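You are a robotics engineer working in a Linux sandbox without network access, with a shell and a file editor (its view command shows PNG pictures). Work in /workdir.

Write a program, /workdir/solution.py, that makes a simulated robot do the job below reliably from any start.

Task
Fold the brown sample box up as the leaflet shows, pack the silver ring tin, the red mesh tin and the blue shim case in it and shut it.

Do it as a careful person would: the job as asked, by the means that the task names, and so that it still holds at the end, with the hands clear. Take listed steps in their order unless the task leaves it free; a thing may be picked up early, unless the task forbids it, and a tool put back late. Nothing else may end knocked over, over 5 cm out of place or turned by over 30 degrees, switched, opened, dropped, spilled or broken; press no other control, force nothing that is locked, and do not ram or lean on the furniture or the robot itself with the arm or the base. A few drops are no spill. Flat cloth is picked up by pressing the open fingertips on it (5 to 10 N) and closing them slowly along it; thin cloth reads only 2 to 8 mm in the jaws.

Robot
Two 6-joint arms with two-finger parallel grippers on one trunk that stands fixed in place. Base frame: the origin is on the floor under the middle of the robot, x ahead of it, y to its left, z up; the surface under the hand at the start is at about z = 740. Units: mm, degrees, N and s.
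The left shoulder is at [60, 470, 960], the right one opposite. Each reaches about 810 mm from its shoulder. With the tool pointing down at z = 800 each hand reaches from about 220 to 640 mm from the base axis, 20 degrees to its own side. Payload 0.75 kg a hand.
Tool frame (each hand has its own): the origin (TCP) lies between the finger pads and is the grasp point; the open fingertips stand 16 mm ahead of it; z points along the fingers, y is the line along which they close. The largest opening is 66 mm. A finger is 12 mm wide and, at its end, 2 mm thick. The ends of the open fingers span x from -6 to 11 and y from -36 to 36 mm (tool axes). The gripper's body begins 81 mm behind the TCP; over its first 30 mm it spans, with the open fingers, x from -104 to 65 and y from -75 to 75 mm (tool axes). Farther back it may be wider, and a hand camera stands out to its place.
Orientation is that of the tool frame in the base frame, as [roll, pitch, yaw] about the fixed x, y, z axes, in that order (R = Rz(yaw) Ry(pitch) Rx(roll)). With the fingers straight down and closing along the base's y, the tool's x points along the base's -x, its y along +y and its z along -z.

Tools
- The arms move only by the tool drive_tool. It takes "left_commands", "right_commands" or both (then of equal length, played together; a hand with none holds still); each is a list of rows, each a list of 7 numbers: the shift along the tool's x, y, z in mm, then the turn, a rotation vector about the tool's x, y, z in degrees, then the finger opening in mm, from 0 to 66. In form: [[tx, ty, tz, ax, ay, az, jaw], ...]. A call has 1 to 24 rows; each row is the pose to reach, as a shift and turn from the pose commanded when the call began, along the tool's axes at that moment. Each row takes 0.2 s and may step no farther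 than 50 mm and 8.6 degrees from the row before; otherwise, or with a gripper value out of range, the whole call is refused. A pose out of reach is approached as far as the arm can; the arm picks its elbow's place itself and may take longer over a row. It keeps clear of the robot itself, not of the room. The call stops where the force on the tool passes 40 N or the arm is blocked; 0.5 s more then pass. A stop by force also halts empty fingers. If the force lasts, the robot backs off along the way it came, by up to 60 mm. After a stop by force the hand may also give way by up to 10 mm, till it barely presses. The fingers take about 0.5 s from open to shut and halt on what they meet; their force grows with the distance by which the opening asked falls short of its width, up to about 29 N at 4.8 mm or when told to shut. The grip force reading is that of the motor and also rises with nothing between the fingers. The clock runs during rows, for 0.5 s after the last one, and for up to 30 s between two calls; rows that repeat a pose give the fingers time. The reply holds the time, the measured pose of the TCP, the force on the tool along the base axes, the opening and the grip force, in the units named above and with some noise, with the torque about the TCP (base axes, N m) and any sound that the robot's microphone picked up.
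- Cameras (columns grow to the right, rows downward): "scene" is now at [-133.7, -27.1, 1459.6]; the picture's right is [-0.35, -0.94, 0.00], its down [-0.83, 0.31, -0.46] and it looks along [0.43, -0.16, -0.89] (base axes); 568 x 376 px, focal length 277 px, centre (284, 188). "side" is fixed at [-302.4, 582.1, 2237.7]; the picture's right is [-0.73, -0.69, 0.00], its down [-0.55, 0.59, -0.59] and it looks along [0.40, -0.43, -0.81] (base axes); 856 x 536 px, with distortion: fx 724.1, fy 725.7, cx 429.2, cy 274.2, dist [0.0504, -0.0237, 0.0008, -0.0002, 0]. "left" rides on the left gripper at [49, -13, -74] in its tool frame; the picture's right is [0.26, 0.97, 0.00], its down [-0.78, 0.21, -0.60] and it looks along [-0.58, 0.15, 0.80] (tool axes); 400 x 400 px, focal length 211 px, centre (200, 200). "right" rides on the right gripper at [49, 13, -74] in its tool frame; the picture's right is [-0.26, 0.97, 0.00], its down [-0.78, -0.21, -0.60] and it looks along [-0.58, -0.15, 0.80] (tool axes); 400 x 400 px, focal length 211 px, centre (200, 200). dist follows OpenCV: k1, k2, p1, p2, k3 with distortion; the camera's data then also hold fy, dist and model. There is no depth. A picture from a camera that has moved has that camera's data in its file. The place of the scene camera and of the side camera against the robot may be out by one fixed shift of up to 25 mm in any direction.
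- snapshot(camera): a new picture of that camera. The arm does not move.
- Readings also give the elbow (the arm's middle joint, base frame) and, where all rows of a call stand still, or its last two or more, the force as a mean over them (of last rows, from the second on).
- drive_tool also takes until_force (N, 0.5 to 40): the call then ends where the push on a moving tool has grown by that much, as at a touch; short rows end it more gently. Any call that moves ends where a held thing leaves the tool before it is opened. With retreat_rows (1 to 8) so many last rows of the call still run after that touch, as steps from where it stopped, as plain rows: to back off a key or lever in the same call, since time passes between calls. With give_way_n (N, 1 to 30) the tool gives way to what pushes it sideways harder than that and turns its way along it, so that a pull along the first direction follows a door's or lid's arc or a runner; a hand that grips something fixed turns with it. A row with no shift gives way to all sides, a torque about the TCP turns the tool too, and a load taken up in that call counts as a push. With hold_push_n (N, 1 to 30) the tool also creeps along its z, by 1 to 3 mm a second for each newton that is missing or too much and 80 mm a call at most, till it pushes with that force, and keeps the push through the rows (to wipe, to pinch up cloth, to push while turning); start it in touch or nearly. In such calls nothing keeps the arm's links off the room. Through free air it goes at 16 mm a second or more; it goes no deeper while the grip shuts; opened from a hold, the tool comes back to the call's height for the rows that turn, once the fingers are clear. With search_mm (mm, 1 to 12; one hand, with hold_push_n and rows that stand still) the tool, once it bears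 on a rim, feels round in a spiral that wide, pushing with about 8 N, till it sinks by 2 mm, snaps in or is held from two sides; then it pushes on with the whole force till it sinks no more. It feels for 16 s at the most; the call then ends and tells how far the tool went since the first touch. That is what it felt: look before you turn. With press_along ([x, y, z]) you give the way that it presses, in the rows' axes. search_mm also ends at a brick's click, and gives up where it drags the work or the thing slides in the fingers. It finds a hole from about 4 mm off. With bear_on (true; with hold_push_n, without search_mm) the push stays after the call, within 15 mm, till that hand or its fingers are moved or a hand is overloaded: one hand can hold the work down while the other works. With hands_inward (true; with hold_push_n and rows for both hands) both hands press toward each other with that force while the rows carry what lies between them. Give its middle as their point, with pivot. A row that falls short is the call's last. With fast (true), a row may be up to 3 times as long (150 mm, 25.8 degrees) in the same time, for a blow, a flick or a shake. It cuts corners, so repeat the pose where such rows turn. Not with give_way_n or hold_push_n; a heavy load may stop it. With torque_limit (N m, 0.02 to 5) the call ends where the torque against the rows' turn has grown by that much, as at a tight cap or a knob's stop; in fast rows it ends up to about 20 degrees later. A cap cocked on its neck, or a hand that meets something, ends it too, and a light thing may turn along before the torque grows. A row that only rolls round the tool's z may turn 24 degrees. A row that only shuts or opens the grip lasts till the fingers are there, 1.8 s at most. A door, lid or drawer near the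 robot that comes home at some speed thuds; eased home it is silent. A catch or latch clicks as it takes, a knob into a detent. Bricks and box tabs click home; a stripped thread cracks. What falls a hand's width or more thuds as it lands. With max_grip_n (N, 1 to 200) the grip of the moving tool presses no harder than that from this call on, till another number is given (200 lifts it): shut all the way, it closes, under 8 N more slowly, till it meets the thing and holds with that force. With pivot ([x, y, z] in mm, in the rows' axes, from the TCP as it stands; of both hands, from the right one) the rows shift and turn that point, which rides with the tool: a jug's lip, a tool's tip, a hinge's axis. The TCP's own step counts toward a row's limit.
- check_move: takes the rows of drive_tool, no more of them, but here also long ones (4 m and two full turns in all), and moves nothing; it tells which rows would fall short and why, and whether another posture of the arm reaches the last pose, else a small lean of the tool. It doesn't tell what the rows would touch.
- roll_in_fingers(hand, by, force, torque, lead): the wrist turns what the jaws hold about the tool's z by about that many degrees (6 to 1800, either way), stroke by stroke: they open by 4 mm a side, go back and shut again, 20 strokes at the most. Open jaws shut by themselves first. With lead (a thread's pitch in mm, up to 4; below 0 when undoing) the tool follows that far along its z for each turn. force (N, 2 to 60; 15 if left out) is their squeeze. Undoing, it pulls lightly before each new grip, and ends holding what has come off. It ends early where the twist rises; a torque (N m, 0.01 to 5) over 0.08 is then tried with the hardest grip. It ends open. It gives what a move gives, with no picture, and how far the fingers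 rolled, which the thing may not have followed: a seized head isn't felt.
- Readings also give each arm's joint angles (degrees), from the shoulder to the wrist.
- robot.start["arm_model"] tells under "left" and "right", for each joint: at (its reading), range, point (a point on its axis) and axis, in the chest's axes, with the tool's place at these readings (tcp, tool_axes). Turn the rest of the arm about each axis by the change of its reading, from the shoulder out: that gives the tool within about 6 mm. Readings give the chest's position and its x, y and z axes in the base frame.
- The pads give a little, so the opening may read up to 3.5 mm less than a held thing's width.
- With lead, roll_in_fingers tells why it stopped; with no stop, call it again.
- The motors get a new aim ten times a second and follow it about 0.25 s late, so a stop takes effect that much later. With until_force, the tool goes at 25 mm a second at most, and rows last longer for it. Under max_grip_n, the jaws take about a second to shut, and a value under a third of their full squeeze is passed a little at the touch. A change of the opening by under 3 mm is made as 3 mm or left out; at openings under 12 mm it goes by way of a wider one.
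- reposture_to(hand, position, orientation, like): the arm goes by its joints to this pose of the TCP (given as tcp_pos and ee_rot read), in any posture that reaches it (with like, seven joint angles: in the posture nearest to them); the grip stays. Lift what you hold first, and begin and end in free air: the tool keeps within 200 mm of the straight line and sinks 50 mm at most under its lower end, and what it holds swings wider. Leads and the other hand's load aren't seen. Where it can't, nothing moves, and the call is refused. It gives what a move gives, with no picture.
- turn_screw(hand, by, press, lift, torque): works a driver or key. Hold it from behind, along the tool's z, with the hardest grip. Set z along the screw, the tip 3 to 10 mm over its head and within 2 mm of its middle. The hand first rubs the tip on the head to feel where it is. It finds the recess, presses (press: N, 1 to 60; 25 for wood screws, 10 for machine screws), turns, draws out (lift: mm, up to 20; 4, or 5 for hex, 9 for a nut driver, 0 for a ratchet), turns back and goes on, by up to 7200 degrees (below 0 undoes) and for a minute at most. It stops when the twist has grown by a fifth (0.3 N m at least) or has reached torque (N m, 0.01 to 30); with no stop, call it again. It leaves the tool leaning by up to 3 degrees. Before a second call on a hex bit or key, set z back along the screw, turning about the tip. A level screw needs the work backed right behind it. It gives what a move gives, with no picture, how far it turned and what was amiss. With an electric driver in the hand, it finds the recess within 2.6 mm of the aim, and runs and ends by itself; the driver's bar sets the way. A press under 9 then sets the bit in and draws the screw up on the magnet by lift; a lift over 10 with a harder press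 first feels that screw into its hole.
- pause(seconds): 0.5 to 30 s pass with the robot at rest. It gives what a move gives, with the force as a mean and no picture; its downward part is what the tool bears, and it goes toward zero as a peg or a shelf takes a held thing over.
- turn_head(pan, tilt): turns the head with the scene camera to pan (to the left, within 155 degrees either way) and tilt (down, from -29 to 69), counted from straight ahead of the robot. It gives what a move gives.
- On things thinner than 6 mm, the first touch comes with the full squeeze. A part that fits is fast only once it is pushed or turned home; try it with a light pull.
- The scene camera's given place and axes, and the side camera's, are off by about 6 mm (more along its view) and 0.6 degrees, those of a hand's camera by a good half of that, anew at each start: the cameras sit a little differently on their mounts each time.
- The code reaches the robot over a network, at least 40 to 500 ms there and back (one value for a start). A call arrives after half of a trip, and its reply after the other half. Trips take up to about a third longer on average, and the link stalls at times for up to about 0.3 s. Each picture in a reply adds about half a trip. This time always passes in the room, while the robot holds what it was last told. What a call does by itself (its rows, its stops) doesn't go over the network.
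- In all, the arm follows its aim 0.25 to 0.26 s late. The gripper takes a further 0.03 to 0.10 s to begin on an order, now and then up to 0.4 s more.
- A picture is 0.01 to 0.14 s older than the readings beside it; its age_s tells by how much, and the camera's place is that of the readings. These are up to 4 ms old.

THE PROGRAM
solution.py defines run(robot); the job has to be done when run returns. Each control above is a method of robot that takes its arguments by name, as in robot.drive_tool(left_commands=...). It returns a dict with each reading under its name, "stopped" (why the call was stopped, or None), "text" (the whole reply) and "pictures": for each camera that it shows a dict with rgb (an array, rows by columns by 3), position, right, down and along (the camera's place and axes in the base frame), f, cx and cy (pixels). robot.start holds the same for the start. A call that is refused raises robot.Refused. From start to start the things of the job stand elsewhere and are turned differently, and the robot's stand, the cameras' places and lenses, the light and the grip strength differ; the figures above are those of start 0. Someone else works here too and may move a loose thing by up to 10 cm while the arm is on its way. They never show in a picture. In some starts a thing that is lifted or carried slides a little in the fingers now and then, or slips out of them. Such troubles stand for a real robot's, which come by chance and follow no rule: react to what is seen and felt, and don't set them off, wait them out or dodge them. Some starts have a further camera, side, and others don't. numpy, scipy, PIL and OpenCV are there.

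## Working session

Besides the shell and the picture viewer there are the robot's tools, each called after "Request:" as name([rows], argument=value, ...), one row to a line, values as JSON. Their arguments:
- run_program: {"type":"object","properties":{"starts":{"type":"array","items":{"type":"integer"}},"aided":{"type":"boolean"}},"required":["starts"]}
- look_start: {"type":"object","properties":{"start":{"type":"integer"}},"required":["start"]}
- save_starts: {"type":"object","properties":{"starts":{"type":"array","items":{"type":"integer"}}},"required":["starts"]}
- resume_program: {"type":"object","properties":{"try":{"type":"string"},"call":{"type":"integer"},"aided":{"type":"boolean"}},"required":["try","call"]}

Start 0 reads:
time_s: 0.0
left_tcp_pos: [349.8, 38.3, 965.5]
left_ee_rot: [178.8, -0.9, 179.7]
left_wrist_force: [-0.4, 0.3, -0.5]
left_ft_torque: [0.01, -0.05, -0.03]
left_opening: 65.9
left_grip_force: 0.0
left_joint angles: [56.1, 36.2, 0.0, 54.2, 0.1, 91.2, 55.8]
left_elbow: [186.0, 283.1, 1167.0]
right_tcp_pos: [377.8, -292.7, 1033.7]
right_ee_rot: [-179.4, -1.0, -179.9]
right_wrist_force: [-0.4, 0.4, 0.8]
right_ft_torque: [0.05, -0.01, 0.01]
right_opening: 65.9
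right_grip_force: 0.0
right_joint angles: [29.2, 1.8, 0.0, 92.9, 0.0, 86.5, 29.0]
right_elbow: [120.0, -436.0, 1258.1]
chest position: [-0.1, 0.0, 960.0]
chest axes: [[1.0, 0.0, 0.0], [0.0, 1.0, 0.0], [0.0, 0.0, 1.0]]
head pan, tilt: [-20.3, 62.4]
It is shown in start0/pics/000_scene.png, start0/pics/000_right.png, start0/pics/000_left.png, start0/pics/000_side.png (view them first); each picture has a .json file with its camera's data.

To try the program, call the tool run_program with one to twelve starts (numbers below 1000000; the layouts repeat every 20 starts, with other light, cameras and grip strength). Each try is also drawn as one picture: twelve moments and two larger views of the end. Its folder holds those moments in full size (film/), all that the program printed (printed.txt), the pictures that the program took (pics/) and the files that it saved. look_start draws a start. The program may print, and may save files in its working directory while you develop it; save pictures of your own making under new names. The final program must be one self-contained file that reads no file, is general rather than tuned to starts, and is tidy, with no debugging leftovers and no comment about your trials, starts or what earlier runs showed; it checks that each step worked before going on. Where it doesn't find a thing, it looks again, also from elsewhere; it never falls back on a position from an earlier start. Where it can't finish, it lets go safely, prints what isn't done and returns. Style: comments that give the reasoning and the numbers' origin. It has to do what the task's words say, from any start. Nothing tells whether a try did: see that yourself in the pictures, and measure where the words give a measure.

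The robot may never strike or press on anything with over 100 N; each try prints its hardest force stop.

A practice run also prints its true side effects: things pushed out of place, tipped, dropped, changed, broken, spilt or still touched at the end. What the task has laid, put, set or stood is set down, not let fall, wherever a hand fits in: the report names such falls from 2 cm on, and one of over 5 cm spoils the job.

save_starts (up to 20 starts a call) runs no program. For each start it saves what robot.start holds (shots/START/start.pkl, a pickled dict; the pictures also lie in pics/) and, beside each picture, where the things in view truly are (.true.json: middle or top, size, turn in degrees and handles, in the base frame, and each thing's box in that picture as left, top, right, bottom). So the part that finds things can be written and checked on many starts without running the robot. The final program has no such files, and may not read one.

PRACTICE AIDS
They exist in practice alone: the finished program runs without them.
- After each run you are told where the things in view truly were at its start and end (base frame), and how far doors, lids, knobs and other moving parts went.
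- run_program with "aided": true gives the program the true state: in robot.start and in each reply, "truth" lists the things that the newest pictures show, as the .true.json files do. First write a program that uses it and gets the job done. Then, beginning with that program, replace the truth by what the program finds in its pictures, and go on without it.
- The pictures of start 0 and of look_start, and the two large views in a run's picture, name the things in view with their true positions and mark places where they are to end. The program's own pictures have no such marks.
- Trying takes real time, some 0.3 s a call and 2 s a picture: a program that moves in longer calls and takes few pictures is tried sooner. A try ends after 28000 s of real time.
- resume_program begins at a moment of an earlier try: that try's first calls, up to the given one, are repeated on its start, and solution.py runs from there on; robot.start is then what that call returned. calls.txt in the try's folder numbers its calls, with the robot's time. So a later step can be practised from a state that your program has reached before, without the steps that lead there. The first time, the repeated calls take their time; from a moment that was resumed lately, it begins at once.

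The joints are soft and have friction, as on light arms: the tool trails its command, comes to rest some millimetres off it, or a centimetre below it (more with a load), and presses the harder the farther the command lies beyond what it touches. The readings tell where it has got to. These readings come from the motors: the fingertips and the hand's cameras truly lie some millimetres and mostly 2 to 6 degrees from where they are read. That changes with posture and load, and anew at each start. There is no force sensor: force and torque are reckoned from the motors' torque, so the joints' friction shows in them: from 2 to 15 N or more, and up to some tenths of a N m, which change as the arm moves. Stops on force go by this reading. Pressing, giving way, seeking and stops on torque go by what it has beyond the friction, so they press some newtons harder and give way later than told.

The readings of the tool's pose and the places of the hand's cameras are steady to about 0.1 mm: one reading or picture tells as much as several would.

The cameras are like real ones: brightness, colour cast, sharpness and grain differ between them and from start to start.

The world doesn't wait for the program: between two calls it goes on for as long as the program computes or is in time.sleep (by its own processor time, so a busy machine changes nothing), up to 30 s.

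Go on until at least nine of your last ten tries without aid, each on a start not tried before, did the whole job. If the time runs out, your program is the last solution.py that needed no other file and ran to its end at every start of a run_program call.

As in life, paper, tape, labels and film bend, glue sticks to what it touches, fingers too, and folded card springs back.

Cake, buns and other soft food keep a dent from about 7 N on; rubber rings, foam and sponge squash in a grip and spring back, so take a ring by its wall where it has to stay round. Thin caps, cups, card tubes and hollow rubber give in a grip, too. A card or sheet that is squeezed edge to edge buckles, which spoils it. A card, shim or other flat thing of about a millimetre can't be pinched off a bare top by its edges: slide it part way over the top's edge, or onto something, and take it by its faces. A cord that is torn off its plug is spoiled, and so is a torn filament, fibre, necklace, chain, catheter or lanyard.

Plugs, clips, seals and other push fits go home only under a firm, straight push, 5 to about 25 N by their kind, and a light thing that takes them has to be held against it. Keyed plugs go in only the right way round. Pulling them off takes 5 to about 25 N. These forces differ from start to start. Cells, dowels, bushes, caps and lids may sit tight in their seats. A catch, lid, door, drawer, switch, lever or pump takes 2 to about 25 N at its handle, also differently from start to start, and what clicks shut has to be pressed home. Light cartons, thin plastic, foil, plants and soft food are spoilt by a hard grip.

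```bash
cd /workdir; ls -laR . | head -60; cat start0/pics/*.json; nproc; python3 -V
```

```text
.:
total 16
drwxr-xr-x  4 agent agent 4096 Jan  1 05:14 .
drwxr-xr-x 22 root  root  4096 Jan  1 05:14 ..
drwxr-xr-x  2 agent agent 4096 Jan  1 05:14 pics
drwxr-xr-x  3 agent agent 4096 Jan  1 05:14 start0

./pics:
total 8
drwxr-xr-x 2 agent agent 4096 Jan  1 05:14 .
drwxr-xr-x 4 agent agent 4096 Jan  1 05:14 ..

./start0:
total 12
drwxr-xr-x 3 agent agent 4096 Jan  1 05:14 .
drwxr-xr-x 4 agent agent 4096 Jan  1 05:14 ..
drwxr-xr-x 2 agent agent 4096 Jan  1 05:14 pics

./start0/pics:
total 1460
drwxr-xr-x 2 agent agent   4096 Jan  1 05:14 .
drwxr-xr-x 3 agent agent   4096 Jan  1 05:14 ..
-rw-r--r-- 1 agent agent    195 Jan  1  1970 000_left.json
-rw-r--r-- 1 agent agent 251322 Jan  1  1970 000_left.png
-rw-r--r-- 1 agent agent    196 Jan  1  1970 000_right.json
-rw-r--r-- 1 agent agent 247587 Jan  1  1970 000_right.png
-rw-r--r-- 1 agent agent    197 Jan  1  1970 000_scene.json
-rw-r--r-- 1 agent agent 344550 Jan  1  1970 000_scene.png
-rw-r--r-- 1 agent agent    277 Jan  1  1970 000_side.json
-rw-r--r-- 1 agent agent 615261 Jan  1  1970 000_side.png
{"position": [300.9, 24.4, 1040.0], "right": [-0.2513, 0.9676, 0.0248], "down": [0.7855, 0.1889, 0.5894], "along": [0.5657, 0.1676, -0.8074], "f": 211.0, "cx": 200.0, "cy": 200.0, "age_s": 0.089}{"position": [330.2, -280.0, 1107.7], "right": [0.2538, 0.9672, -0.0135], "down": [0.7866, -0.1983, 0.5848], "along": [0.5629, -0.159, -0.8111], "f": 211.0, "cx": 200.0, "cy": 200.0, "age_s": 0.1}{"position": [-133.7, -27.1, 1459.6], "right": [-0.3477, -0.9376, 0.0], "down": [-0.8307, 0.3081, -0.4638], "along": [0.4348, -0.1613, -0.886], "f": 276.8, "cx": 284.0, "cy": 188.0, "age_s": 0.097}{"position": [-302.4, 582.1, 2237.7], "right": [-0.7275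, -0.6861, 0.0], "down": [-0.5544, 0.5879, -0.5891], "along": [0.4042, -0.4286, -0.8081], "f": 724.1, "cx": 429.2, "cy": 274.2, "fy": 725.7, "dist": [0.0504, -0.0237, 0.0008, -0.0002, 0], "model": "radial", "age_s": 0.103}2
Python 3.13.15
```

View /workdir/start0/pics/000_scene.png

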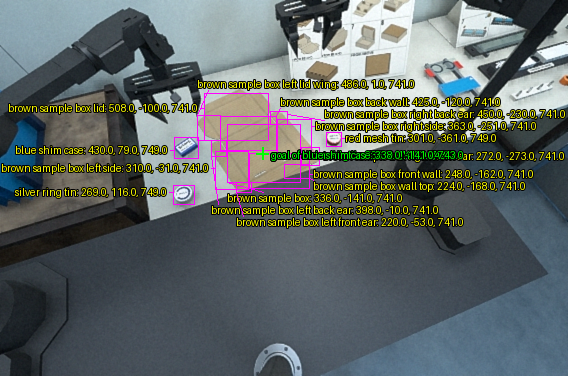

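View /workdir/start0/pics/000_side.png

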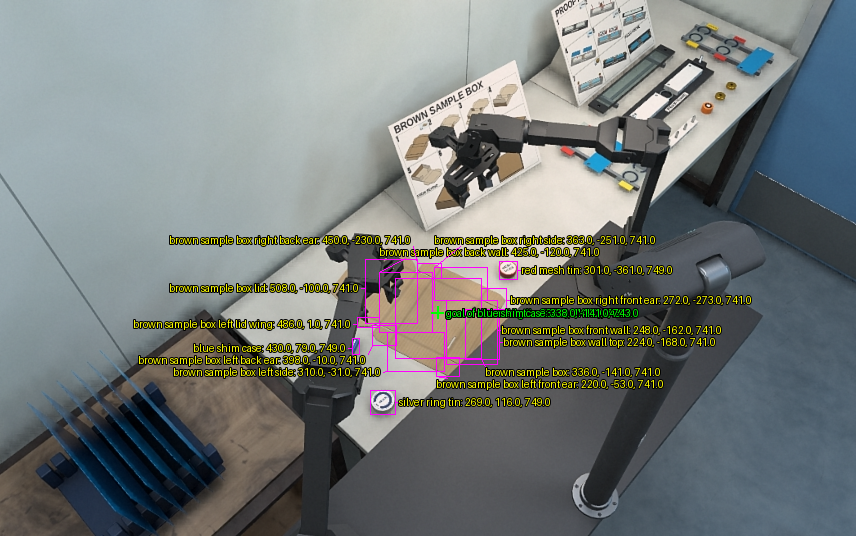

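View /workdir/start0/pics/000_left.png

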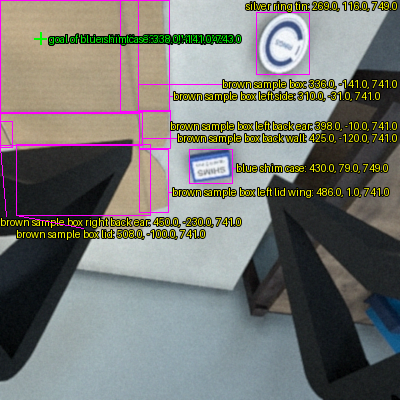

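View /workdir/start0/pics/000_right.png

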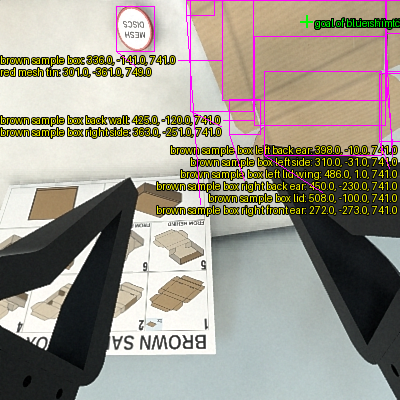

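Request:
save_starts(starts=[0,1,2,3,4,5,6,7,8,9,10,11,12,13,14,15,16,17,18,19])

```text
shots/0: start.pkl, pics/000_scene.true.json, pics/000_right.true.json, pics/000_left.true.json, pics/000_side.true.json
shots/1: start.pkl, pics/000_scene.true.json, pics/000_right.true.json, pics/000_left.true.json, pics/000_side.true.json
shots/2: start.pkl, pics/000_scene.true.json, pics/000_right.true.json, pics/000_left.true.json, pics/000_side.true.json
shots/3: start.pkl, pics/000_scene.true.json, pics/000_right.true.json, pics/000_left.true.json, pics/000_side.true.json
shots/4: start.pkl, pics/000_scene.true.json, pics/000_right.true.json, pics/000_left.true.json, pics/000_side.true.json
shots/5: start.pkl, pics/000_scene.true.json, pics/000_right.true.json, pics/000_left.true.json, pics/000_side.true.json
shots/6: start.pkl, pics/000_scene.true.json, pics/000_right.true.json, pics/000_left.true.json, pics/000_side.true.json
shots/7: start.pkl, pics/000_scene.true.json, pics/000_right.true.json, pics/000_left.true.json, pics/000_side.true.json
shots/8: start.pkl, pics/000_scene.true.json, pics/000_right.true.json, pics/000_left.true.json, pics/000_side.true.json
shots/9: start.pkl, pics/000_scene.true.json, pics/000_right.true.json, pics/000_left.true.json, pics/000_side.true.json
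shots/10: start.pkl, pics/000_scene.true.json, pics/000_right.true.json, pics/000_left.true.json, pics/000_side.true.json
shots/11: start.pkl, pics/000_scene.true.json, pics/000_right.true.json, pics/000_left.true.json, pics/000_side.true.json
shots/12: start.pkl, pics/000_scene.true.json, pics/000_right.true.json, pics/000_left.true.json, pics/000_side.true.json
shots/13: start.pkl, pics/000_scene.true.json, pics/000_right.true.json, pics/000_left.true.json, pics/000_side.true.json
shots/14: start.pkl, pics/000_scene.true.json, pics/000_right.true.json, pics/000_left.true.json, pics/000_side.true.json
shots/15: start.pkl, pics/000_scene.true.json, pics/000_right.true.json, pics/000_left.true.json, pics/000_side.true.json
shots/16: start.pkl, pics/000_scene.true.json, pics/000_right.true.json, pics/000_left.true.json, pics/000_side.true.json
shots/17: start.pkl, pics/000_scene.true.json, pics/000_right.true.json, pics/000_left.true.json, pics/000_side.true.json
shots/18: start.pkl, pics/000_scene.true.json, pics/000_right.true.json, pics/000_left.true.json, pics/000_side.true.json
shots/19: start.pkl, pics/000_scene.true.json, pics/000_right.true.json, pics/000_left.true.json, pics/000_side.true.json
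```

```bash
cd /workdir; ls -R shots/0 shots/1; cat shots/0/pics/000_scene.true.json; python3 -c "
import pickle
s=pickle.load(open('shots/0/start.pkl','rb'))
for k,v in s.items():
    if k=='pictures':
        for c,p in v.items(): print(c,{a:(b.shape if a=='rgb' else b) for a,b in p.items()})
    else: print(k,repr(v))
"; pip list 2>/dev/null; free -g
```

```text
shots/0:
pics
start.pkl

shots/0/pics:
000_left.json
000_left.png
000_left.true.json
000_right.json
000_right.png
000_right.true.json
000_scene.json
000_scene.png
000_scene.true.json
000_side.json
000_side.png
000_side.true.json

shots/1:
pics
start.pkl

shots/1/pics:
000_left.json
000_left.png
000_left.true.json
000_right.json
000_right.png
000_right.true.json
000_scene.json
000_scene.png
000_scene.true.json
000_side.json
000_side.png
000_side.true.json
{"time_s": 0.0, "things": [{"name": "brown sample box", "centre": [336.0, -141.0, 741.0], "size": [183.0, 138.0, 3.0], "yaw": -76.0, "tilt": 0, "foot_top_z": [740.0, 743.0], "box": [227, 124, 300, 182]}, {"name": "silver ring tin", "centre": [269.0, 116.0, 749.0], "size": [54.0, 54.0, 18.0], "yaw": -93.0, "tilt": 0, "foot_top_z": [740.0, 758.0], "box": [173, 185, 194, 204]}, {"name": "brown sample box inside", "top": [338.0, -141.0, 743.0], "size": [156.0, 101.0], "yaw": -76.0}, {"name": "red mesh tin", "centre": [301.0, -361.0, 749.0], "size": [46.0, 46.0, 18.0], "yaw": -104.0, "tilt": 0, "foot_top_z": [740.0, 758.0], "box": [326, 132, 341, 146]}, {"name": "blue shim case", "centre": [430.0, 79.0, 749.0], "size": [60.0, 40.0, 18.0], "yaw": -66.0, "tilt": 0, "foot_top_z": [740.0, 758.0], "box": [174, 137, 198, 158]}, {"name": "brown sample box left back ear", "centre": [398.0, -10.0, 741.0], "handles": [[417.0, -15.0, 741.0]], "moves": "turns", "axis": [0.23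, -0.97, 0.0], "pivot": [374.0, -15.0, 741.0], "now": 0.0, "shut_open": [90.0, 0.0], "box": [211, 140, 226, 156]}, {"name": "brown sample box left side", "centre": [310.0, -31.0, 741.0], "moves": "turns", "axis": [0.97, 0.23, 0.0], "pivot": [315.0, -52.0, 741.0], "now": 0.0, "shut_open": [90.0, 0.0], "box": [215, 151, 248, 189]}, {"name": "brown sample box left lid wing", "centre": [486.0, 1.0, 741.0], "handles": [[493.0, 14.0, 741.0]], "moves": "turns", "axis": [0.97, 0.23, 0.0], "pivot": [487.0, -15.0, 741.0], "now": 0.0, "shut_open": [90.0, 0.0], "box": [197, 115, 220, 140]}, {"name": "brown sample box left front ear", "centre": [220.0, -53.0, 741.0], "handles": [[201.0, -66.0, 741.0]], "moves": "turns", "axis": [-0.23, 0.97, 0.0], "pivot": [246.0, -46.0, 741.0], "now": -0.0, "shut_open": [90.0, 0.0], "box": [236, 182, 251, 192]}, {"name": "brown sample box back wall", "centre": [425.0, -120.0, 741.0], "moves": "turns", "axis": [0.23, -0.97, 0.0], "pivot": [403.0, -125.0, 741.0], "now": -0.0, "shut_open": [90.0, 0.0], "box": [220, 116, 276, 150]}, {"name": "brown sample box right side", "centre": [363.0, -251.0, 741.0], "moves": "turns", "axis": [-0.97, -0.23, 0.0], "pivot": [358.0, -230.0, 741.0], "now": 0.0, "shut_open": [90.0, 0.0], "box": [277, 119, 311, 153]}, {"name": "brown sample box right back ear", "centre": [450.0, -230.0, 741.0], "handles": [[467.0, -222.0, 741.0]], "moves": "turns", "axis": [0.23, -0.97, 0.0], "pivot": [427.0, -236.0, 741.0], "now": 0.0, "shut_open": [90.0, 0.0], "box": [270, 111, 287, 124]}, {"name": "brown sample box lid", "centre": [508.0, -100.0, 741.0], "moves": "turns", "axis": [0.23, -0.97, 0.0], "pivot": [445.0, -115.0, 741.0], "now": -0.0, "shut_open": [90.0, 0.0], "box": [204, 93, 268, 140]}, {"name": "brown sample box right front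 ear", "centre": [272.0, -273.0, 741.0], "handles": [[251.0, -273.0, 741.0]], "moves": "turns", "axis": [-0.23, 0.97, 0.0], "pivot": [299.0, -267.0, 741.0], "now": -0.0, "shut_open": [90.0, 0.0], "box": [301, 147, 319, 165]}, {"name": "brown sample box front wall", "centre": [248.0, -162.0, 741.0], "moves": "turns", "axis": [-0.23, 0.97, 0.0], "pivot": [269.0, -157.0, 741.0], "now": -0.0, "shut_open": [90.0, 0.0], "box": [249, 153, 309, 188]}, {"name": "brown sample box wall top", "centre": [224.0, -168.0, 741.0], "moves": "turns", "axis": [-0.23, 0.97, 0.0], "pivot": [227.0, -167.0, 741.0], "now": -0.0, "shut_open": [90.0, 0.0], "box": [284, 164, 309, 178]}]}stopped None
text 'time_s: 0.0\nleft_tcp_pos: [349.8, 38.3, 965.5]\nleft_ee_rot: [178.8, -0.9, 179.7]\nleft_wrist_force: [-0.4, 0.3, -0.5]\nleft_ft_torque: [0.01, -0.05, -0.03]\nleft_opening: 65.9\nleft_grip_force: 0.0\nleft_joint angles: [56.1, 36.2, 0.0, 54.2, 0.1, 91.2, 55.8]\nleft_elbow: [186.0, 283.1, 1167.0]\nright_tcp_pos: [377.8, -292.7, 1033.7]\nright_ee_rot: [-179.4, -1.0, -179.9]\nright_wrist_force: [-0.4, 0.4, 0.8]\nright_ft_torque: [0.05, -0.01, 0.01]\nright_opening: 65.9\nright_grip_force: 0.0\nright_joint angles: [29.2, 1.8, 0.0, 92.9, 0.0, 86.5, 29.0]\nright_elbow: [120.0, -436.0, 1258.1]\nchest position: [-0.1, 0.0, 960.0]\nchest axes: [[1.0, 0.0, 0.0], [0.0, 1.0, 0.0], [0.0, 0.0, 1.0]]\nhead pan, tilt: [-20.3, 62.4]'
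time_s 0.0
left_tcp_pos [349.8, 38.3, 965.5]
left_ee_rot [178.8, -0.9, 179.7]
left_wrist_force [-0.4, 0.3, -0.5]
left_ft_torque [0.01, -0.05, -0.03]
left_opening 65.9
left_grip_force 0.0
left_joint angles [56.1, 36.2, 0.0, 54.2, 0.1, 91.2, 55.8]
left_elbow [186.0, 283.1, 1167.0]
right_tcp_pos [377.8, -292.7, 1033.7]
right_ee_rot [-179.4, -1.0, -179.9]
right_wrist_force [-0.4, 0.4, 0.8]
right_ft_torque [0.05, -0.01, 0.01]
right_opening 65.9
right_grip_force 0.0
right_joint angles [29.2, 1.8, 0.0, 92.9, 0.0, 86.5, 29.0]
right_elbow [120.0, -436.0, 1258.1]
chest position [-0.1, 0.0, 960.0]
chest axes [[1.0, 0.0, 0.0], [0.0, 1.0, 0.0], [0.0, 0.0, 1.0]]
head pan, tilt [-20.3, 62.4]
scene {'position': array([-133.7,  -27.1, 1459.6]), 'right': array([-0.3477, -0.9376,  0.    ]), 'down': array([-0.8307,  0.3081, -0.4638]), 'along': array([ 0.4348, -0.1613, -0.886 ]), 'f': 276.8, 'cx': 284.0, 'cy': 188.0, 'age_s': 0.097, 'rgb': (376, 568, 3)}
right {'position': array([ 330.2, -280. , 1107.7]), 'right': array([ 0.2538,  0.9672, -0.0135]), 'down': array([ 0.7866, -0.1983,  0.5848]), 'along': array([ 0.5629, -0.159 , -0.8111]), 'f': 211.0, 'cx': 200.0, 'cy': 200.0, 'age_s': 0.1, 'rgb': (400, 400, 3)}
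left {'position': array([ 300.9,   24.4, 1040. ]), 'right': array([-0.2513,  0.9676,  0.0248]), 'down': array([0.7855, 0.1889, 0.5894]), 'along': array([ 0.5657,  0.1676, -0.8074]), 'f': 211.0, 'cx': 200.0, 'cy': 200.0, 'age_s': 0.089, 'rgb': (400, 400, 3)}
side {'position': array([-302.4,  582.1, 2237.7]), 'right': array([-0.7275, -0.6861,  0.    ]), 'down': array([-0.5544,  0.5879, -0.5891]), 'along': array([ 0.4042, -0.4286, -0.8081]), 'f': 724.1, 'cx': 429.2, 'cy': 274.2, 'fy': 725.7, 'dist': array([ 0.0504, -0.0237,  0.0008, -0.0002,  0.    ]), 'model': 'radial', 'age_s': 0.103, 'rgb': (536, 856, 3)}
arm_model {'left': {'at': [56.11, 36.17, 0.0, 54.15, 0.08, 91.17, 55.78], 'range': [[-175.0, 175.0], [-104.0, 70.0], [0.0, 0.0], [2.0, 178.0], [-175.0, 175.0], [-105.0, 126.0], [-175.0, 175.0]], 'point': [[60.0, 470.0, -48.1], [60.0, 470.0, 0.0], [60.0, 470.0, 0.0], [185.5, 283.1, 207.0], [297.1, 117.1, 205.9], [352.8, 34.1, 205.4], [351.2, 36.3, 100.6]], 'axis': [[0.0, 0.0, -1.0], [0.8301, 0.5577, 0.0], [0.0, 0.0, 0.0], [0.8301, 0.5577, 0.0], [-0.5576, 0.8301, 0.0056], [0.8301, 0.5577, -0.0014], [0.0157, -0.0208, 0.9997]], 'slides': [False, False, False, False, False, False, False], 'tcp': [349.8, 38.3, 5.7], 'tool_axes': [[-0.9999, 0.0047, 0.015], [0.0051, 0.9998, 0.0207], [-0.0149, 0.0208, -0.9997]]}, 'right': {'at': [29.16, 1.79, 0.0, 92.91, 0.01, 86.5, 29.01], 'range': [[-175.0, 175.0], [-104.0, 70.0], [0.0, 0.0], [2.0, 178.0], [-175.0, 175.0], [-105.0, 126.0], [-175.0, 175.0]], 'point': [[60.0, -470.0, -48.0], [60.0, -470.0, 0.0], [60.0, -470.0, 0.0], [120.2, -436.4, 298.0], [294.2, -339.3, 281.6], [381.3, -290.8, 273.4], [379.3, -291.8, 168.7]], 'axis': [[0.0, 0.0, 1.0], [-0.4872, 0.8733, 0.0], [0.0, 0.0, 0.0], [-0.4872, 0.8733, 0.0], [0.8703, 0.4856, -0.082], [-0.4872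, 0.8733, 0.0001], [-0.0184, -0.0102, -0.9998]], 'slides': [False, False, False, False, False, False, False], 'tcp': [377.7, -292.8, 73.7], 'tool_axes': [[-0.9998, -0.0018, 0.0177], [-0.002, 0.9999, -0.0101], [-0.0176, -0.0102, -0.9998]]}}
               total        used        free      shared  buff/cache   available
Mem:               3           0           3           0           0           3
Swap:              0           0           0
```

```bash
cd /workdir; python3 -c "
import json,pickle,numpy as np
for s in range(20):
    T={}
    for c in ['scene','left','right','side']:
        try:
            for t in json.load(open(f'shots/{s}/pics/000_{c}.true.json'))['things']: T[t['name']]=t
        except FileNotFoundError: pass
    st=pickle.load(open(f'shots/{s}/start.pkl','rb'))
    b=T['brown sample box']
    print(s,list(st['pictures'].keys())[3:],b['centre'],b['size'],b['yaw'],T['brown sample box inside']['size'],[ (n[:4],T[n]['centre'][:2],T[n]['size'],T[n]['yaw']) for n in T if 'box' not in n], st['head pan, tilt'])
    if s==0: print(list(T))
"
python3 -c "
from PIL import Image
W=Image.new('RGB',(568*3,376*4))
for i in range(12):
    W.paste(Image.open(f'shots/{i}/pics/000_scene.png'),(568*(i%3),376*(i//3)))
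W.save('pics/m1.png')
im=Image.open('shots/0/pics/000_side.png').crop((300,40,600,440)).resize((1200,1600),Image.LANCZOS);im.save('pics/m2.png')
"
```

```text
0 ['side'] [336.0, -141.0, 741.0] [183.0, 138.0, 3.0] -76.0 [156.0, 101.0] [('silv', [269.0, 116.0], [54.0, 54.0, 18.0], -93.0), ('red ', [301.0, -361.0], [46.0, 46.0, 18.0], -104.0), ('blue', [430.0, 79.0], [60.0, 40.0, 18.0], -66.0)] [-20.3, 62.4]
['brown sample box', 'silver ring tin', 'brown sample box inside', 'red mesh tin', 'blue shim case', 'brown sample box left back ear', 'brown sample box left side', 'brown sample box left lid wing', 'brown sample box left front ear', 'brown sample box back wall', 'brown sample box right side', 'brown sample box right back ear', 'brown sample box lid', 'brown sample box right front ear', 'brown sample box front wall', 'brown sample box wall top']
1 ['side'] [294.0, -82.0, 741.0] [183.0, 138.0, 3.0] -84.0 [156.0, 101.0] [('silv', [272.0, 80.0], [54.0, 54.0, 18.0], -120.0), ('red ', [373.0, -280.0], [46.0, 46.0, 18.0], -94.0), ('blue', [397.0, 102.0], [60.0, 40.0, 18.0], -68.0)] [-26.1, 61.5]
2 ['side'] [340.0, -176.0, 741.0] [183.0, 138.0, 3.0] -87.0 [156.0, 101.0] [('silv', [226.0, 64.0], [54.0, 54.0, 18.0], -67.0), ('red ', [407.0, -389.0], [46.0, 46.0, 18.0], -113.0), ('blue', [373.0, 60.0], [60.0, 40.0, 18.0], -58.0)] [-28.1, 58.7]
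3 ['side'] [311.0, -135.0, 741.0] [183.0, 138.0, 3.0] -91.0 [156.0, 101.0] [('silv', [241.0, 65.0], [54.0, 54.0, 18.0], -72.0), ('red ', [337.0, -388.0], [46.0, 46.0, 18.0], -90.0), ('blue', [520.0, 38.0], [60.0, 40.0, 18.0], -89.0)] [-11.4, 50.2]
4 ['side'] [360.0, -149.0, 741.0] [183.0, 138.0, 3.0] -99.0 [156.0, 101.0] [('silv', [274.0, 40.0], [54.0, 54.0, 18.0], -68.0), ('red ', [314.0, -387.0], [46.0, 46.0, 18.0], -88.0), ('blue', [359.0, 65.0], [60.0, 40.0, 18.0], -75.0)] [-28.3, 65.4]
5 ['side'] [337.0, -161.0, 741.0] [183.0, 138.0, 3.0] -86.0 [156.0, 101.0] [('silv', [308.0, 46.0], [54.0, 54.0, 18.0], -91.0), ('red ', [252.0, -348.0], [46.0, 46.0, 18.0], -74.0), ('blue', [405.0, 63.0], [60.0, 40.0, 18.0], -54.0)] [-5.3, 62.0]
6 ['side'] [398.0, -152.0, 741.0] [183.0, 138.0, 3.0] -55.0 [156.0, 101.0] [('silv', [312.0, 103.0], [54.0, 54.0, 18.0], -67.0), ('red ', [282.0, -371.0], [46.0, 46.0, 18.0], -97.0), ('blue', [445.0, 102.0], [60.0, 40.0, 18.0], -91.0)] [-11.6, 66.4]
7 ['side'] [356.0, -162.0, 741.0] [183.0, 138.0, 3.0] -81.0 [156.0, 101.0] [('silv', [305.0, 53.0], [54.0, 54.0, 18.0], -78.0), ('red ', [225.0, -379.0], [46.0, 46.0, 18.0], -78.0), ('blue', [497.0, 74.0], [60.0, 40.0, 18.0], -96.0)] [0.3, 62.0]
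8 ['side'] [408.0, -148.0, 741.0] [183.0, 138.0, 3.0] -109.0 [156.0, 101.0] [('silv', [269.0, 112.0], [54.0, 54.0, 18.0], -74.0), ('red ', [235.0, -368.0], [46.0, 46.0, 18.0], -123.0), ('blue', [526.0, 59.0], [60.0, 40.0, 18.0], -109.0)] [-20.1, 47.7]
9 ['side'] [325.0, -165.0, 741.0] [183.0, 138.0, 3.0] -79.0 [156.0, 101.0] [('silv', [277.0, 38.0], [54.0, 54.0, 18.0], -80.0), ('red ', [280.0, -399.0], [46.0, 46.0, 18.0], -74.0), ('blue', [382.0, 138.0], [60.0, 40.0, 18.0], -104.0)] [-30.2, 63.3]
10 ['side'] [324.0, -160.0, 741.0] [183.0, 138.0, 3.0] -86.0 [156.0, 101.0] [('silv', [245.0, 66.0], [54.0, 54.0, 18.0], -106.0), ('red ', [239.0, -352.0], [46.0, 46.0, 18.0], -112.0), ('blue', [418.0, 80.0], [60.0, 40.0, 18.0], -67.0)] [-28.6, 61.9]
11 ['side'] [314.0, -179.0, 741.0] [183.0, 138.0, 3.0] -62.0 [156.0, 101.0] [('silv', [223.0, 87.0], [54.0, 54.0, 18.0], -93.0), ('red ', [247.0, -387.0], [46.0, 46.0, 18.0], -98.0), ('blue', [449.0, 100.0], [60.0, 40.0, 18.0], -47.0)] [-2.4, 59.3]
12 ['side'] [384.0, -180.0, 741.0] [183.0, 138.0, 3.0] -82.0 [156.0, 101.0] [('silv', [246.0, 71.0], [54.0, 54.0, 18.0], -68.0), ('red ', [338.0, -389.0], [46.0, 46.0, 18.0], -99.0), ('blue', [490.0, 48.0], [60.0, 40.0, 18.0], -115.0)] [-21.0, 49.7]
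13 ['side'] [374.0, -135.0, 741.0] [183.0, 138.0, 3.0] -95.0 [156.0, 101.0] [('silv', [300.0, 104.0], [54.0, 54.0, 18.0], -88.0), ('red ', [312.0, -331.0], [46.0, 46.0, 18.0], -108.0), ('blue', [373.0, 88.0], [60.0, 40.0, 18.0], -101.0)] [-13.1, 58.2]
14 ['side'] [385.0, -159.0, 741.0] [183.0, 138.0, 3.0] -95.0 [156.0, 101.0] [('silv', [326.0, 136.0], [54.0, 54.0, 18.0], -80.0), ('red ', [303.0, -395.0], [46.0, 46.0, 18.0], -93.0), ('blue', [403.0, 78.0], [60.0, 40.0, 18.0], -102.0)] [-4.9, 58.6]
15 ['side'] [394.0, -175.0, 741.0] [183.0, 138.0, 3.0] -110.0 [156.0, 101.0] [('silv', [281.0, 9.0], [54.0, 54.0, 18.0], -98.0), ('red ', [260.0, -428.0], [46.0, 46.0, 18.0], -96.0), ('blue', [504.0, 41.0], [60.0, 40.0, 18.0], -83.0)] [-30.8, 49.6]
16 ['side'] [366.0, -154.0, 741.0] [183.0, 138.0, 3.0] -95.0 [156.0, 101.0] [('silv', [317.0, 134.0], [54.0, 54.0, 18.0], -72.0), ('red ', [253.0, -381.0], [46.0, 46.0, 18.0], -65.0), ('blue', [476.0, 77.0], [60.0, 40.0, 18.0], -56.0)] [-22.5, 55.4]
17 ['side'] [336.0, -136.0, 741.0] [183.0, 138.0, 3.0] -100.0 [156.0, 101.0] [('silv', [268.0, 105.0], [54.0, 54.0, 18.0], -117.0), ('red ', [222.0, -355.0], [46.0, 46.0, 18.0], -121.0), ('blue', [506.0, 29.0], [60.0, 40.0, 18.0], -63.0)] [-1.1, 46.8]
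18 ['side'] [285.0, -132.0, 741.0] [183.0, 138.0, 3.0] -68.0 [156.0, 101.0] [('silv', [285.0, 70.0], [54.0, 54.0, 18.0], -78.0), ('red ', [289.0, -380.0], [46.0, 46.0, 18.0], -95.0), ('blue', [450.0, 107.0], [60.0, 40.0, 18.0], -94.0)] [-2.1, 60.1]
19 ['side'] [379.0, -114.0, 741.0] [183.0, 138.0, 3.0] -92.0 [156.0, 101.0] [('silv', [316.0, 52.0], [54.0, 54.0, 18.0], -119.0), ('red ', [270.0, -371.0], [46.0, 46.0, 18.0], -110.0), ('blue', [537.0, 42.0], [60.0, 40.0, 18.0], -113.0)] [-28.5, 48.0]
```

View /workdir/pics/m1.png

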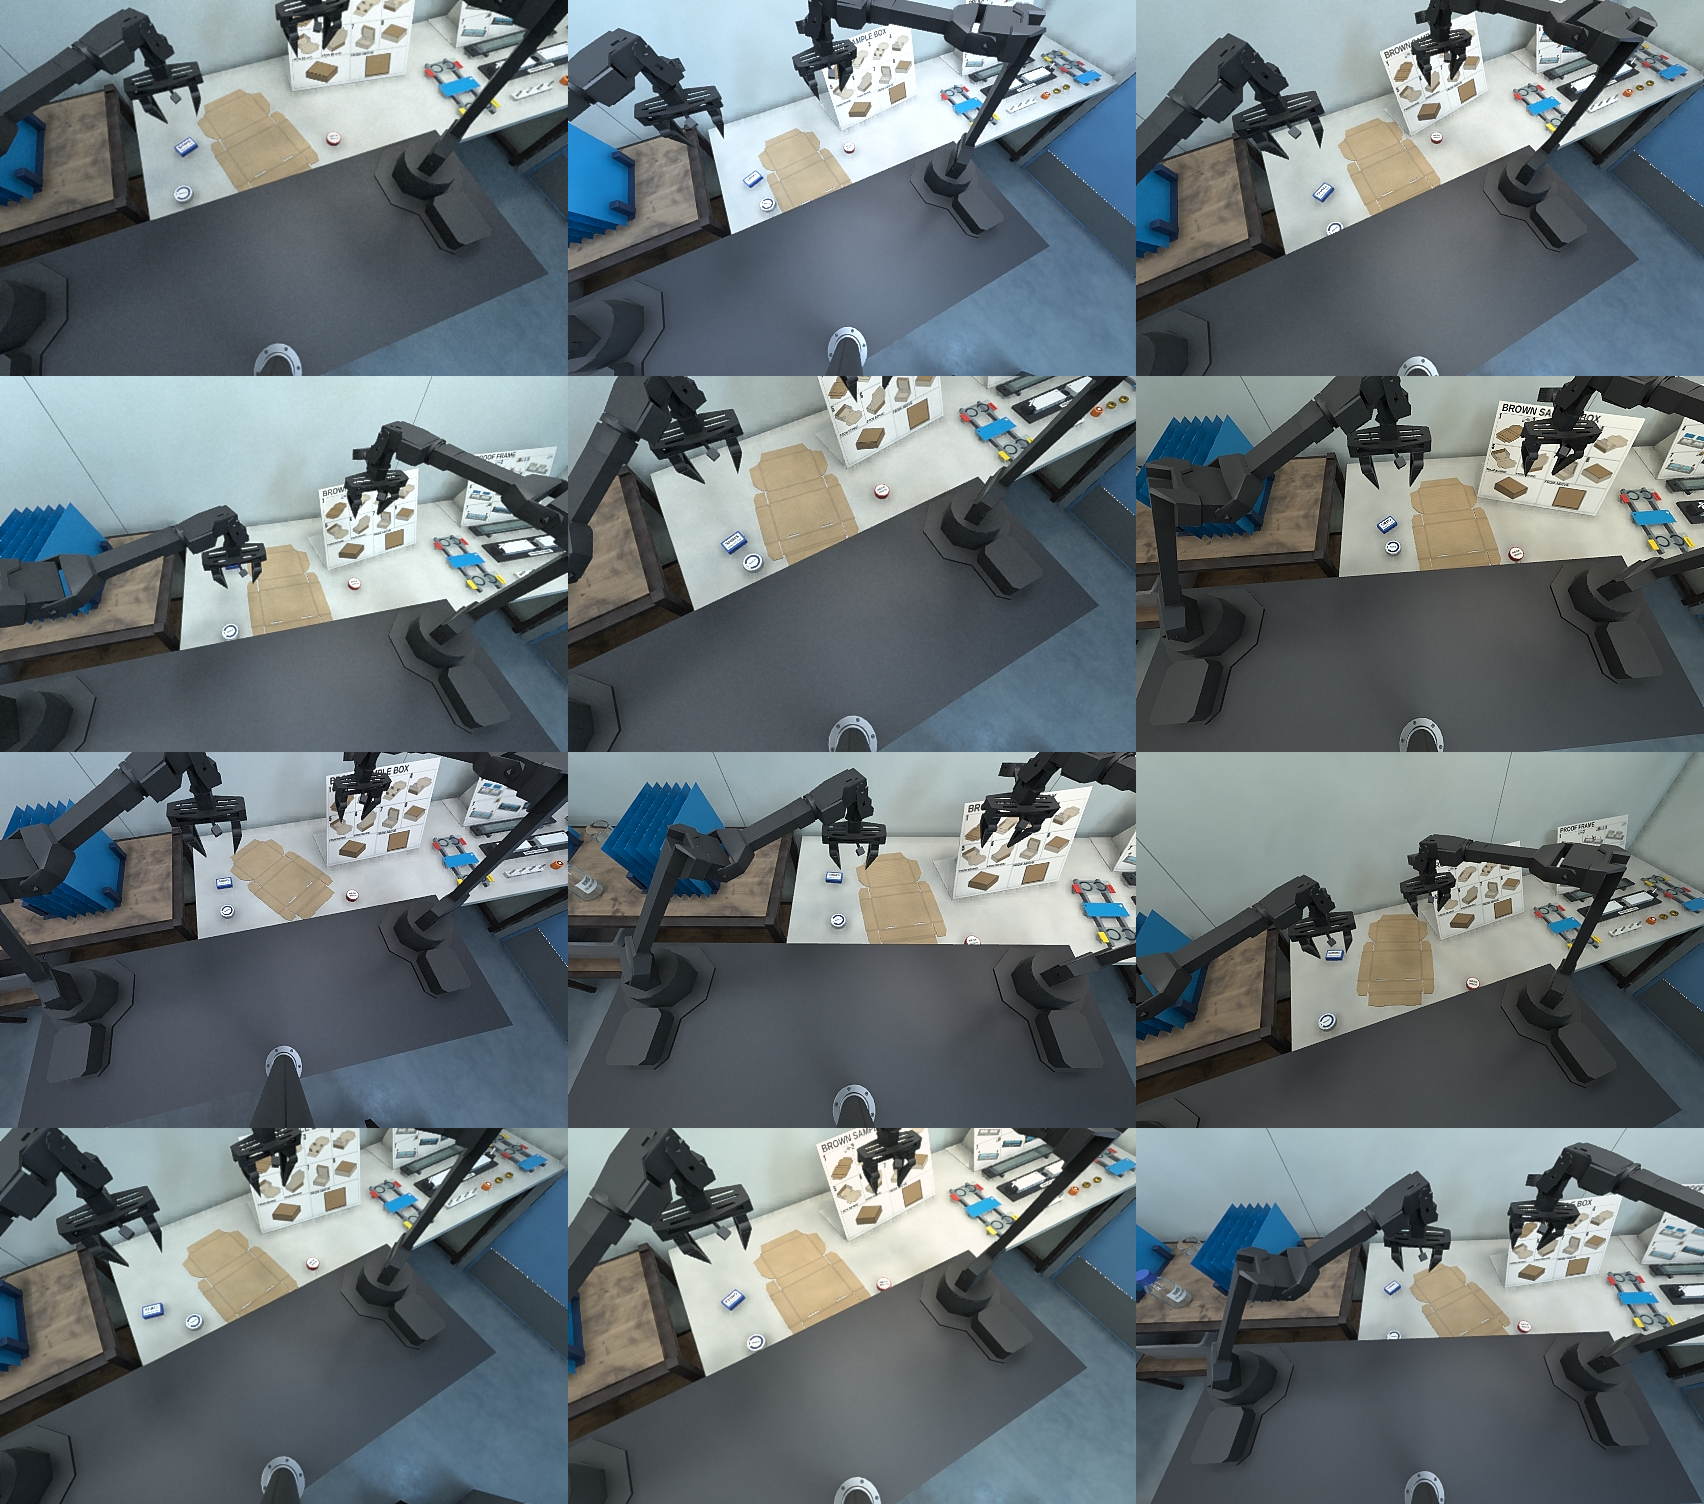

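View /workdir/pics/m2.png

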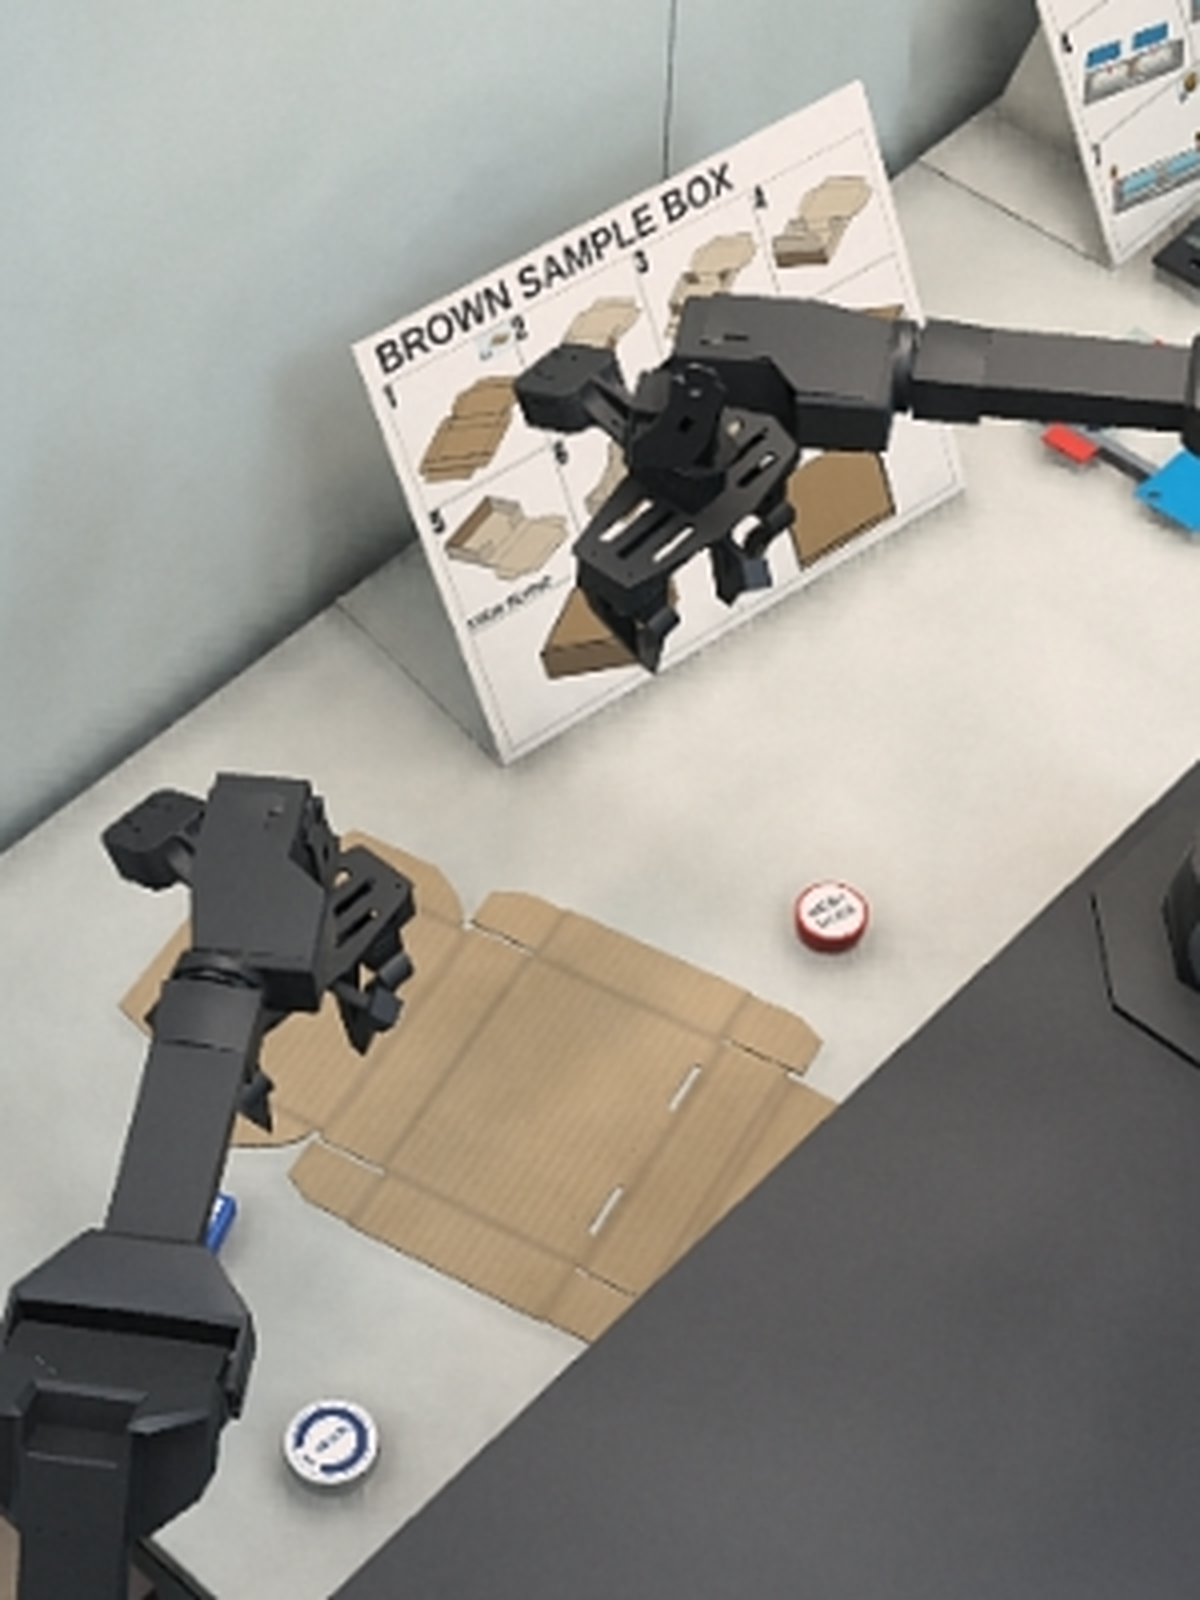

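```bash
cd /workdir; cat > geo0.py <<'E'
import json,pickle,numpy as np,collections
acc=collections.defaultdict(list)
for s in range(20):
    T={}
    for c in ['scene','left','right','side']:
        try:
            for t in json.load(open(f'shots/{s}/pics/000_{c}.true.json'))['things']: T[t['name']]=t
        except FileNotFoundError: pass
    b=T['brown sample box']
    # yaw from pivots
    a=np.array(T['brown sample box lid']['pivot'])-np.array(T['brown sample box front wall']['pivot']) if 'brown sample box front wall' in T else None
    yaw=np.radians(b['yaw']+90) if a is None else np.arctan2(a[1],a[0])
    R=np.array([[np.cos(yaw),-np.sin(yaw),0],[np.sin(yaw),np.cos(yaw),0],[0,0,1]])
    c=np.array(b['centre']);c[2]=740
    for n,t in T.items():
        if 'box' not in n: continue
        for k in ['centre','pivot','top']:
            if k in t: acc[n,k].append(R.T@(np.array(t[k])-c))
        if 'axis' in t: acc[n,'axis'].append(R.T@np.array(t['axis']))
        if 'handles' in t:
            for i,h in enumerate(t['handles']): acc[n,'h%d'%i].append(R.T@(np.array(h)-c))
        if 'shut_open' in t: acc[n,'so'].append(t['shut_open']+[t['now']])
for k in sorted(acc): print(k,len(acc[k]),np.round(np.mean(acc[k],0),1),np.round(np.std(acc[k],0),1))
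E
python3 geo0.py
```

```text
Traceback (most recent call last):
  File "/workdir/geo0.py", line 11, in <module>
    a=np.array(T['brown sample box lid']['pivot'])-np.array(T['brown sample box front wall']['pivot']) if 'brown sample box front wall' in T else None
               ~^^^^^^^^^^^^^^^^^^^^^^^^
KeyError: 'brown sample box lid'
```

```bash
cd /workdir; sed -i "s/if 'brown sample box front wall' in T else None/if 'brown sample box front wall' in T and 'brown sample box lid' in T else None/" geo0.py; python3 geo0.py
```

```text
('brown sample box', 'centre') 20 [0. 0. 1.] [0. 0. 0.]
('brown sample box back wall', 'axis') 19 [ 0. -1.  0.] [0. 0. 0.]
('brown sample box back wall', 'centre') 19 [91.   0.1  1. ] [0.4 0.4 0. ]
('brown sample box back wall', 'pivot') 19 [69.2  0.1  1. ] [0.3 0.4 0. ]
('brown sample box back wall', 'so') 19 [90.  0.  0.] [0. 0. 0.]
('brown sample box front wall', 'axis') 20 [-0.  1.  0.] [0. 0. 0.]
('brown sample box front wall', 'centre') 20 [-90.6   0.1   1. ] [0.4 0.4 0. ]
('brown sample box front wall', 'pivot') 20 [-69.    0.2   1. ] [0.4 0.5 0. ]
('brown sample box front wall', 'so') 20 [90.  0.  0.] [0. 0. 0.]
('brown sample box inner wall', 'axis') 13 [0. 1. 0.] [0. 0. 0.]
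('brown sample box inner wall', 'centre') 13 [-139.9    0.2    1. ] [0.3 0.9 0. ]
('brown sample box inner wall', 'h0') 13 [-153.1    0.     1. ] [0.4 0.8 0. ]
('brown sample box inner wall', 'pivot') 13 [-1.187e+02  1.000e-01  1.000e+00] [0.4 0.9 0. ]
('brown sample box inner wall', 'so') 13 [90.  0.  0.] [0. 0. 0.]
('brown sample box inside', 'top') 20 [1.9 0.1 3. ] [0.3 0.4 0. ]
('brown sample box left back ear', 'axis') 19 [-0. -1.  0.] [0. 0. 0.]
('brown sample box left back ear', 'centre') 19 [ 90.2 113.    1. ] [0.9 0.6 0. ]
('brown sample box left back ear', 'h0') 19 [108.4 104.2   1. ] [0.7 0.6 0. ]
('brown sample box left back ear', 'pivot') 19 [ 65.8 113.8   1. ] [0.7 0.4 0. ]
('brown sample box left back ear', 'so') 19 [90.  0.  0.] [0. 0. 0.]
('brown sample box left front ear', 'axis') 19 [-0.  1.  0.] [0. 0. 0.]
('brown sample box left front ear', 'centre') 19 [-92.7 113.    1. ] [0.7 0.7 0. ]
('brown sample box left front ear', 'h0') 19 [-113.6  104.3    1. ] [0.7 0.8 0. ]
('brown sample box left front ear', 'pivot') 19 [-65.6 113.8   1. ] [0.8 0.5 0. ]
('brown sample box left front ear', 'so') 19 [90.  0.  0.] [0. 0. 0.]
('brown sample box left lid wing', 'axis') 9 [1. 0. 0.] [0. 0. 0.]
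('brown sample box left lid wing', 'centre') 9 [179.  103.1   1. ] [0.5 0.7 0. ]
('brown sample box left lid wing', 'h0') 9 [188.6 114.    1. ] [0.6 0.8 0. ]
('brown sample box left lid wing', 'pivot') 9 [176.5  87.2   1. ] [0.3 0.7 0. ]
('brown sample box left lid wing', 'so') 9 [90.  0.  0.] [0. 0. 0.]
('brown sample box left side', 'axis') 20 [1. 0. 0.] [0. 0. 0.]
('brown sample box left side', 'centre') 20 [1.000e-01 1.132e+02 1.000e+00] [0.6 0.3 0. ]
('brown sample box left side', 'pivot') 20 [ 0.  91.5  1. ] [0.7 0.3 0. ]
('brown sample box left side', 'so') 20 [90.  0.  0.] [0. 0. 0.]
('brown sample box lid', 'axis') 7 [ 0. -1.  0.] [0. 0. 0.]
('brown sample box lid', 'centre') 7 [1.765e+02 1.000e-01 1.000e+00] [0.3 0.4 0. ]
('brown sample box lid', 'pivot') 7 [112.3   0.2   1. ] [0.2 0.2 0. ]
('brown sample box lid', 'so') 7 [90.  0.  0.] [0. 0. 0.]
('brown sample box lid flap', 'axis') 1 [-0. -1.  0.] [0. 0. 0.]
('brown sample box lid flap', 'centre') 1 [257.6   0.6   1. ] [0. 0. 0.]
('brown sample box lid flap', 'h0') 1 [2.67e+02 1.00e-01 1.00e+00] [0. 0. 0.]
('brown sample box lid flap', 'pivot') 1 [2.401e+02 1.000e-01 1.000e+00] [0. 0. 0.]
('brown sample box lid flap', 'so') 1 [90.  0.  0.] [0. 0. 0.]
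('brown sample box right back ear', 'axis') 19 [-0. -1.  0.] [0. 0. 0.]
('brown sample box right back ear', 'centre') 19 [  90.2 -112.8    1. ] [0.5 0.5 0. ]
('brown sample box right back ear', 'h0') 19 [ 108.4 -108.6    1. ] [0.5 0.6 0. ]
('brown sample box right back ear', 'pivot') 19 [  65.8 -113.6    1. ] [0.5 0.5 0. ]
('brown sample box right back ear', 'so') 19 [90.  0.  0.] [0. 0. 0.]
('brown sample box right front ear', 'axis') 17 [0. 1. 0.] [0. 0. 0.]
('brown sample box right front ear', 'centre') 17 [ -92.7 -112.9    1. ] [0.4 0.6 0. ]
('brown sample box right front ear', 'h0') 17 [-113.5 -108.7    1. ] [0.4 0.7 0. ]
('brown sample box right front ear', 'pivot') 17 [ -65.6 -113.6    1. ] [0.5 0.5 0. ]
('brown sample box right front ear', 'so') 17 [90.  0.  0.] [0. 0. 0.]
('brown sample box right lid wing', 'axis') 11 [-1. -0.  0.] [0. 0. 0.]
('brown sample box right lid wing', 'centre') 11 [ 179.3 -102.7    1. ] [0.4 0.9 0. ]
('brown sample box right lid wing', 'h0') 11 [ 188.7 -113.9    1. ] [0.4 1.  0. ]
('brown sample box right lid wing', 'pivot') 11 [176.5 -86.7   1. ] [0.4 0.9 0. ]
('brown sample box right lid wing', 'so') 11 [90.  0.  0.] [0. 0. 0.]
('brown sample box right side', 'axis') 20 [-1. -0.  0.] [0. 0. 0.]
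('brown sample box right side', 'centre') 20 [   0.2 -113.     1. ] [0.6 0.4 0. ]
('brown sample box right side', 'pivot') 20 [  0.2 -91.3   1. ] [0.5 0.3 0. ]
('brown sample box right side', 'so') 20 [90.  0.  0.] [0. 0. 0.]
('brown sample box wall top', 'axis') 17 [-0.  1.  0.] [0. 0. 0.]
('brown sample box wall top', 'centre') 17 [-1.156e+02  1.000e-01  1.000e+00] [0.4 0.6 0. ]
('brown sample box wall top', 'pivot') 17 [-1.119e+02 -1.000e-01  1.000e+00] [0.4 0.8 0. ]
('brown sample box wall top', 'so') 17 [90.  0.  0.] [0. 0. 0.]
('sample box leaflet', 'centre') 9 [ 186.6 -366.4  133. ] [105.1  33.1   0. ]
```

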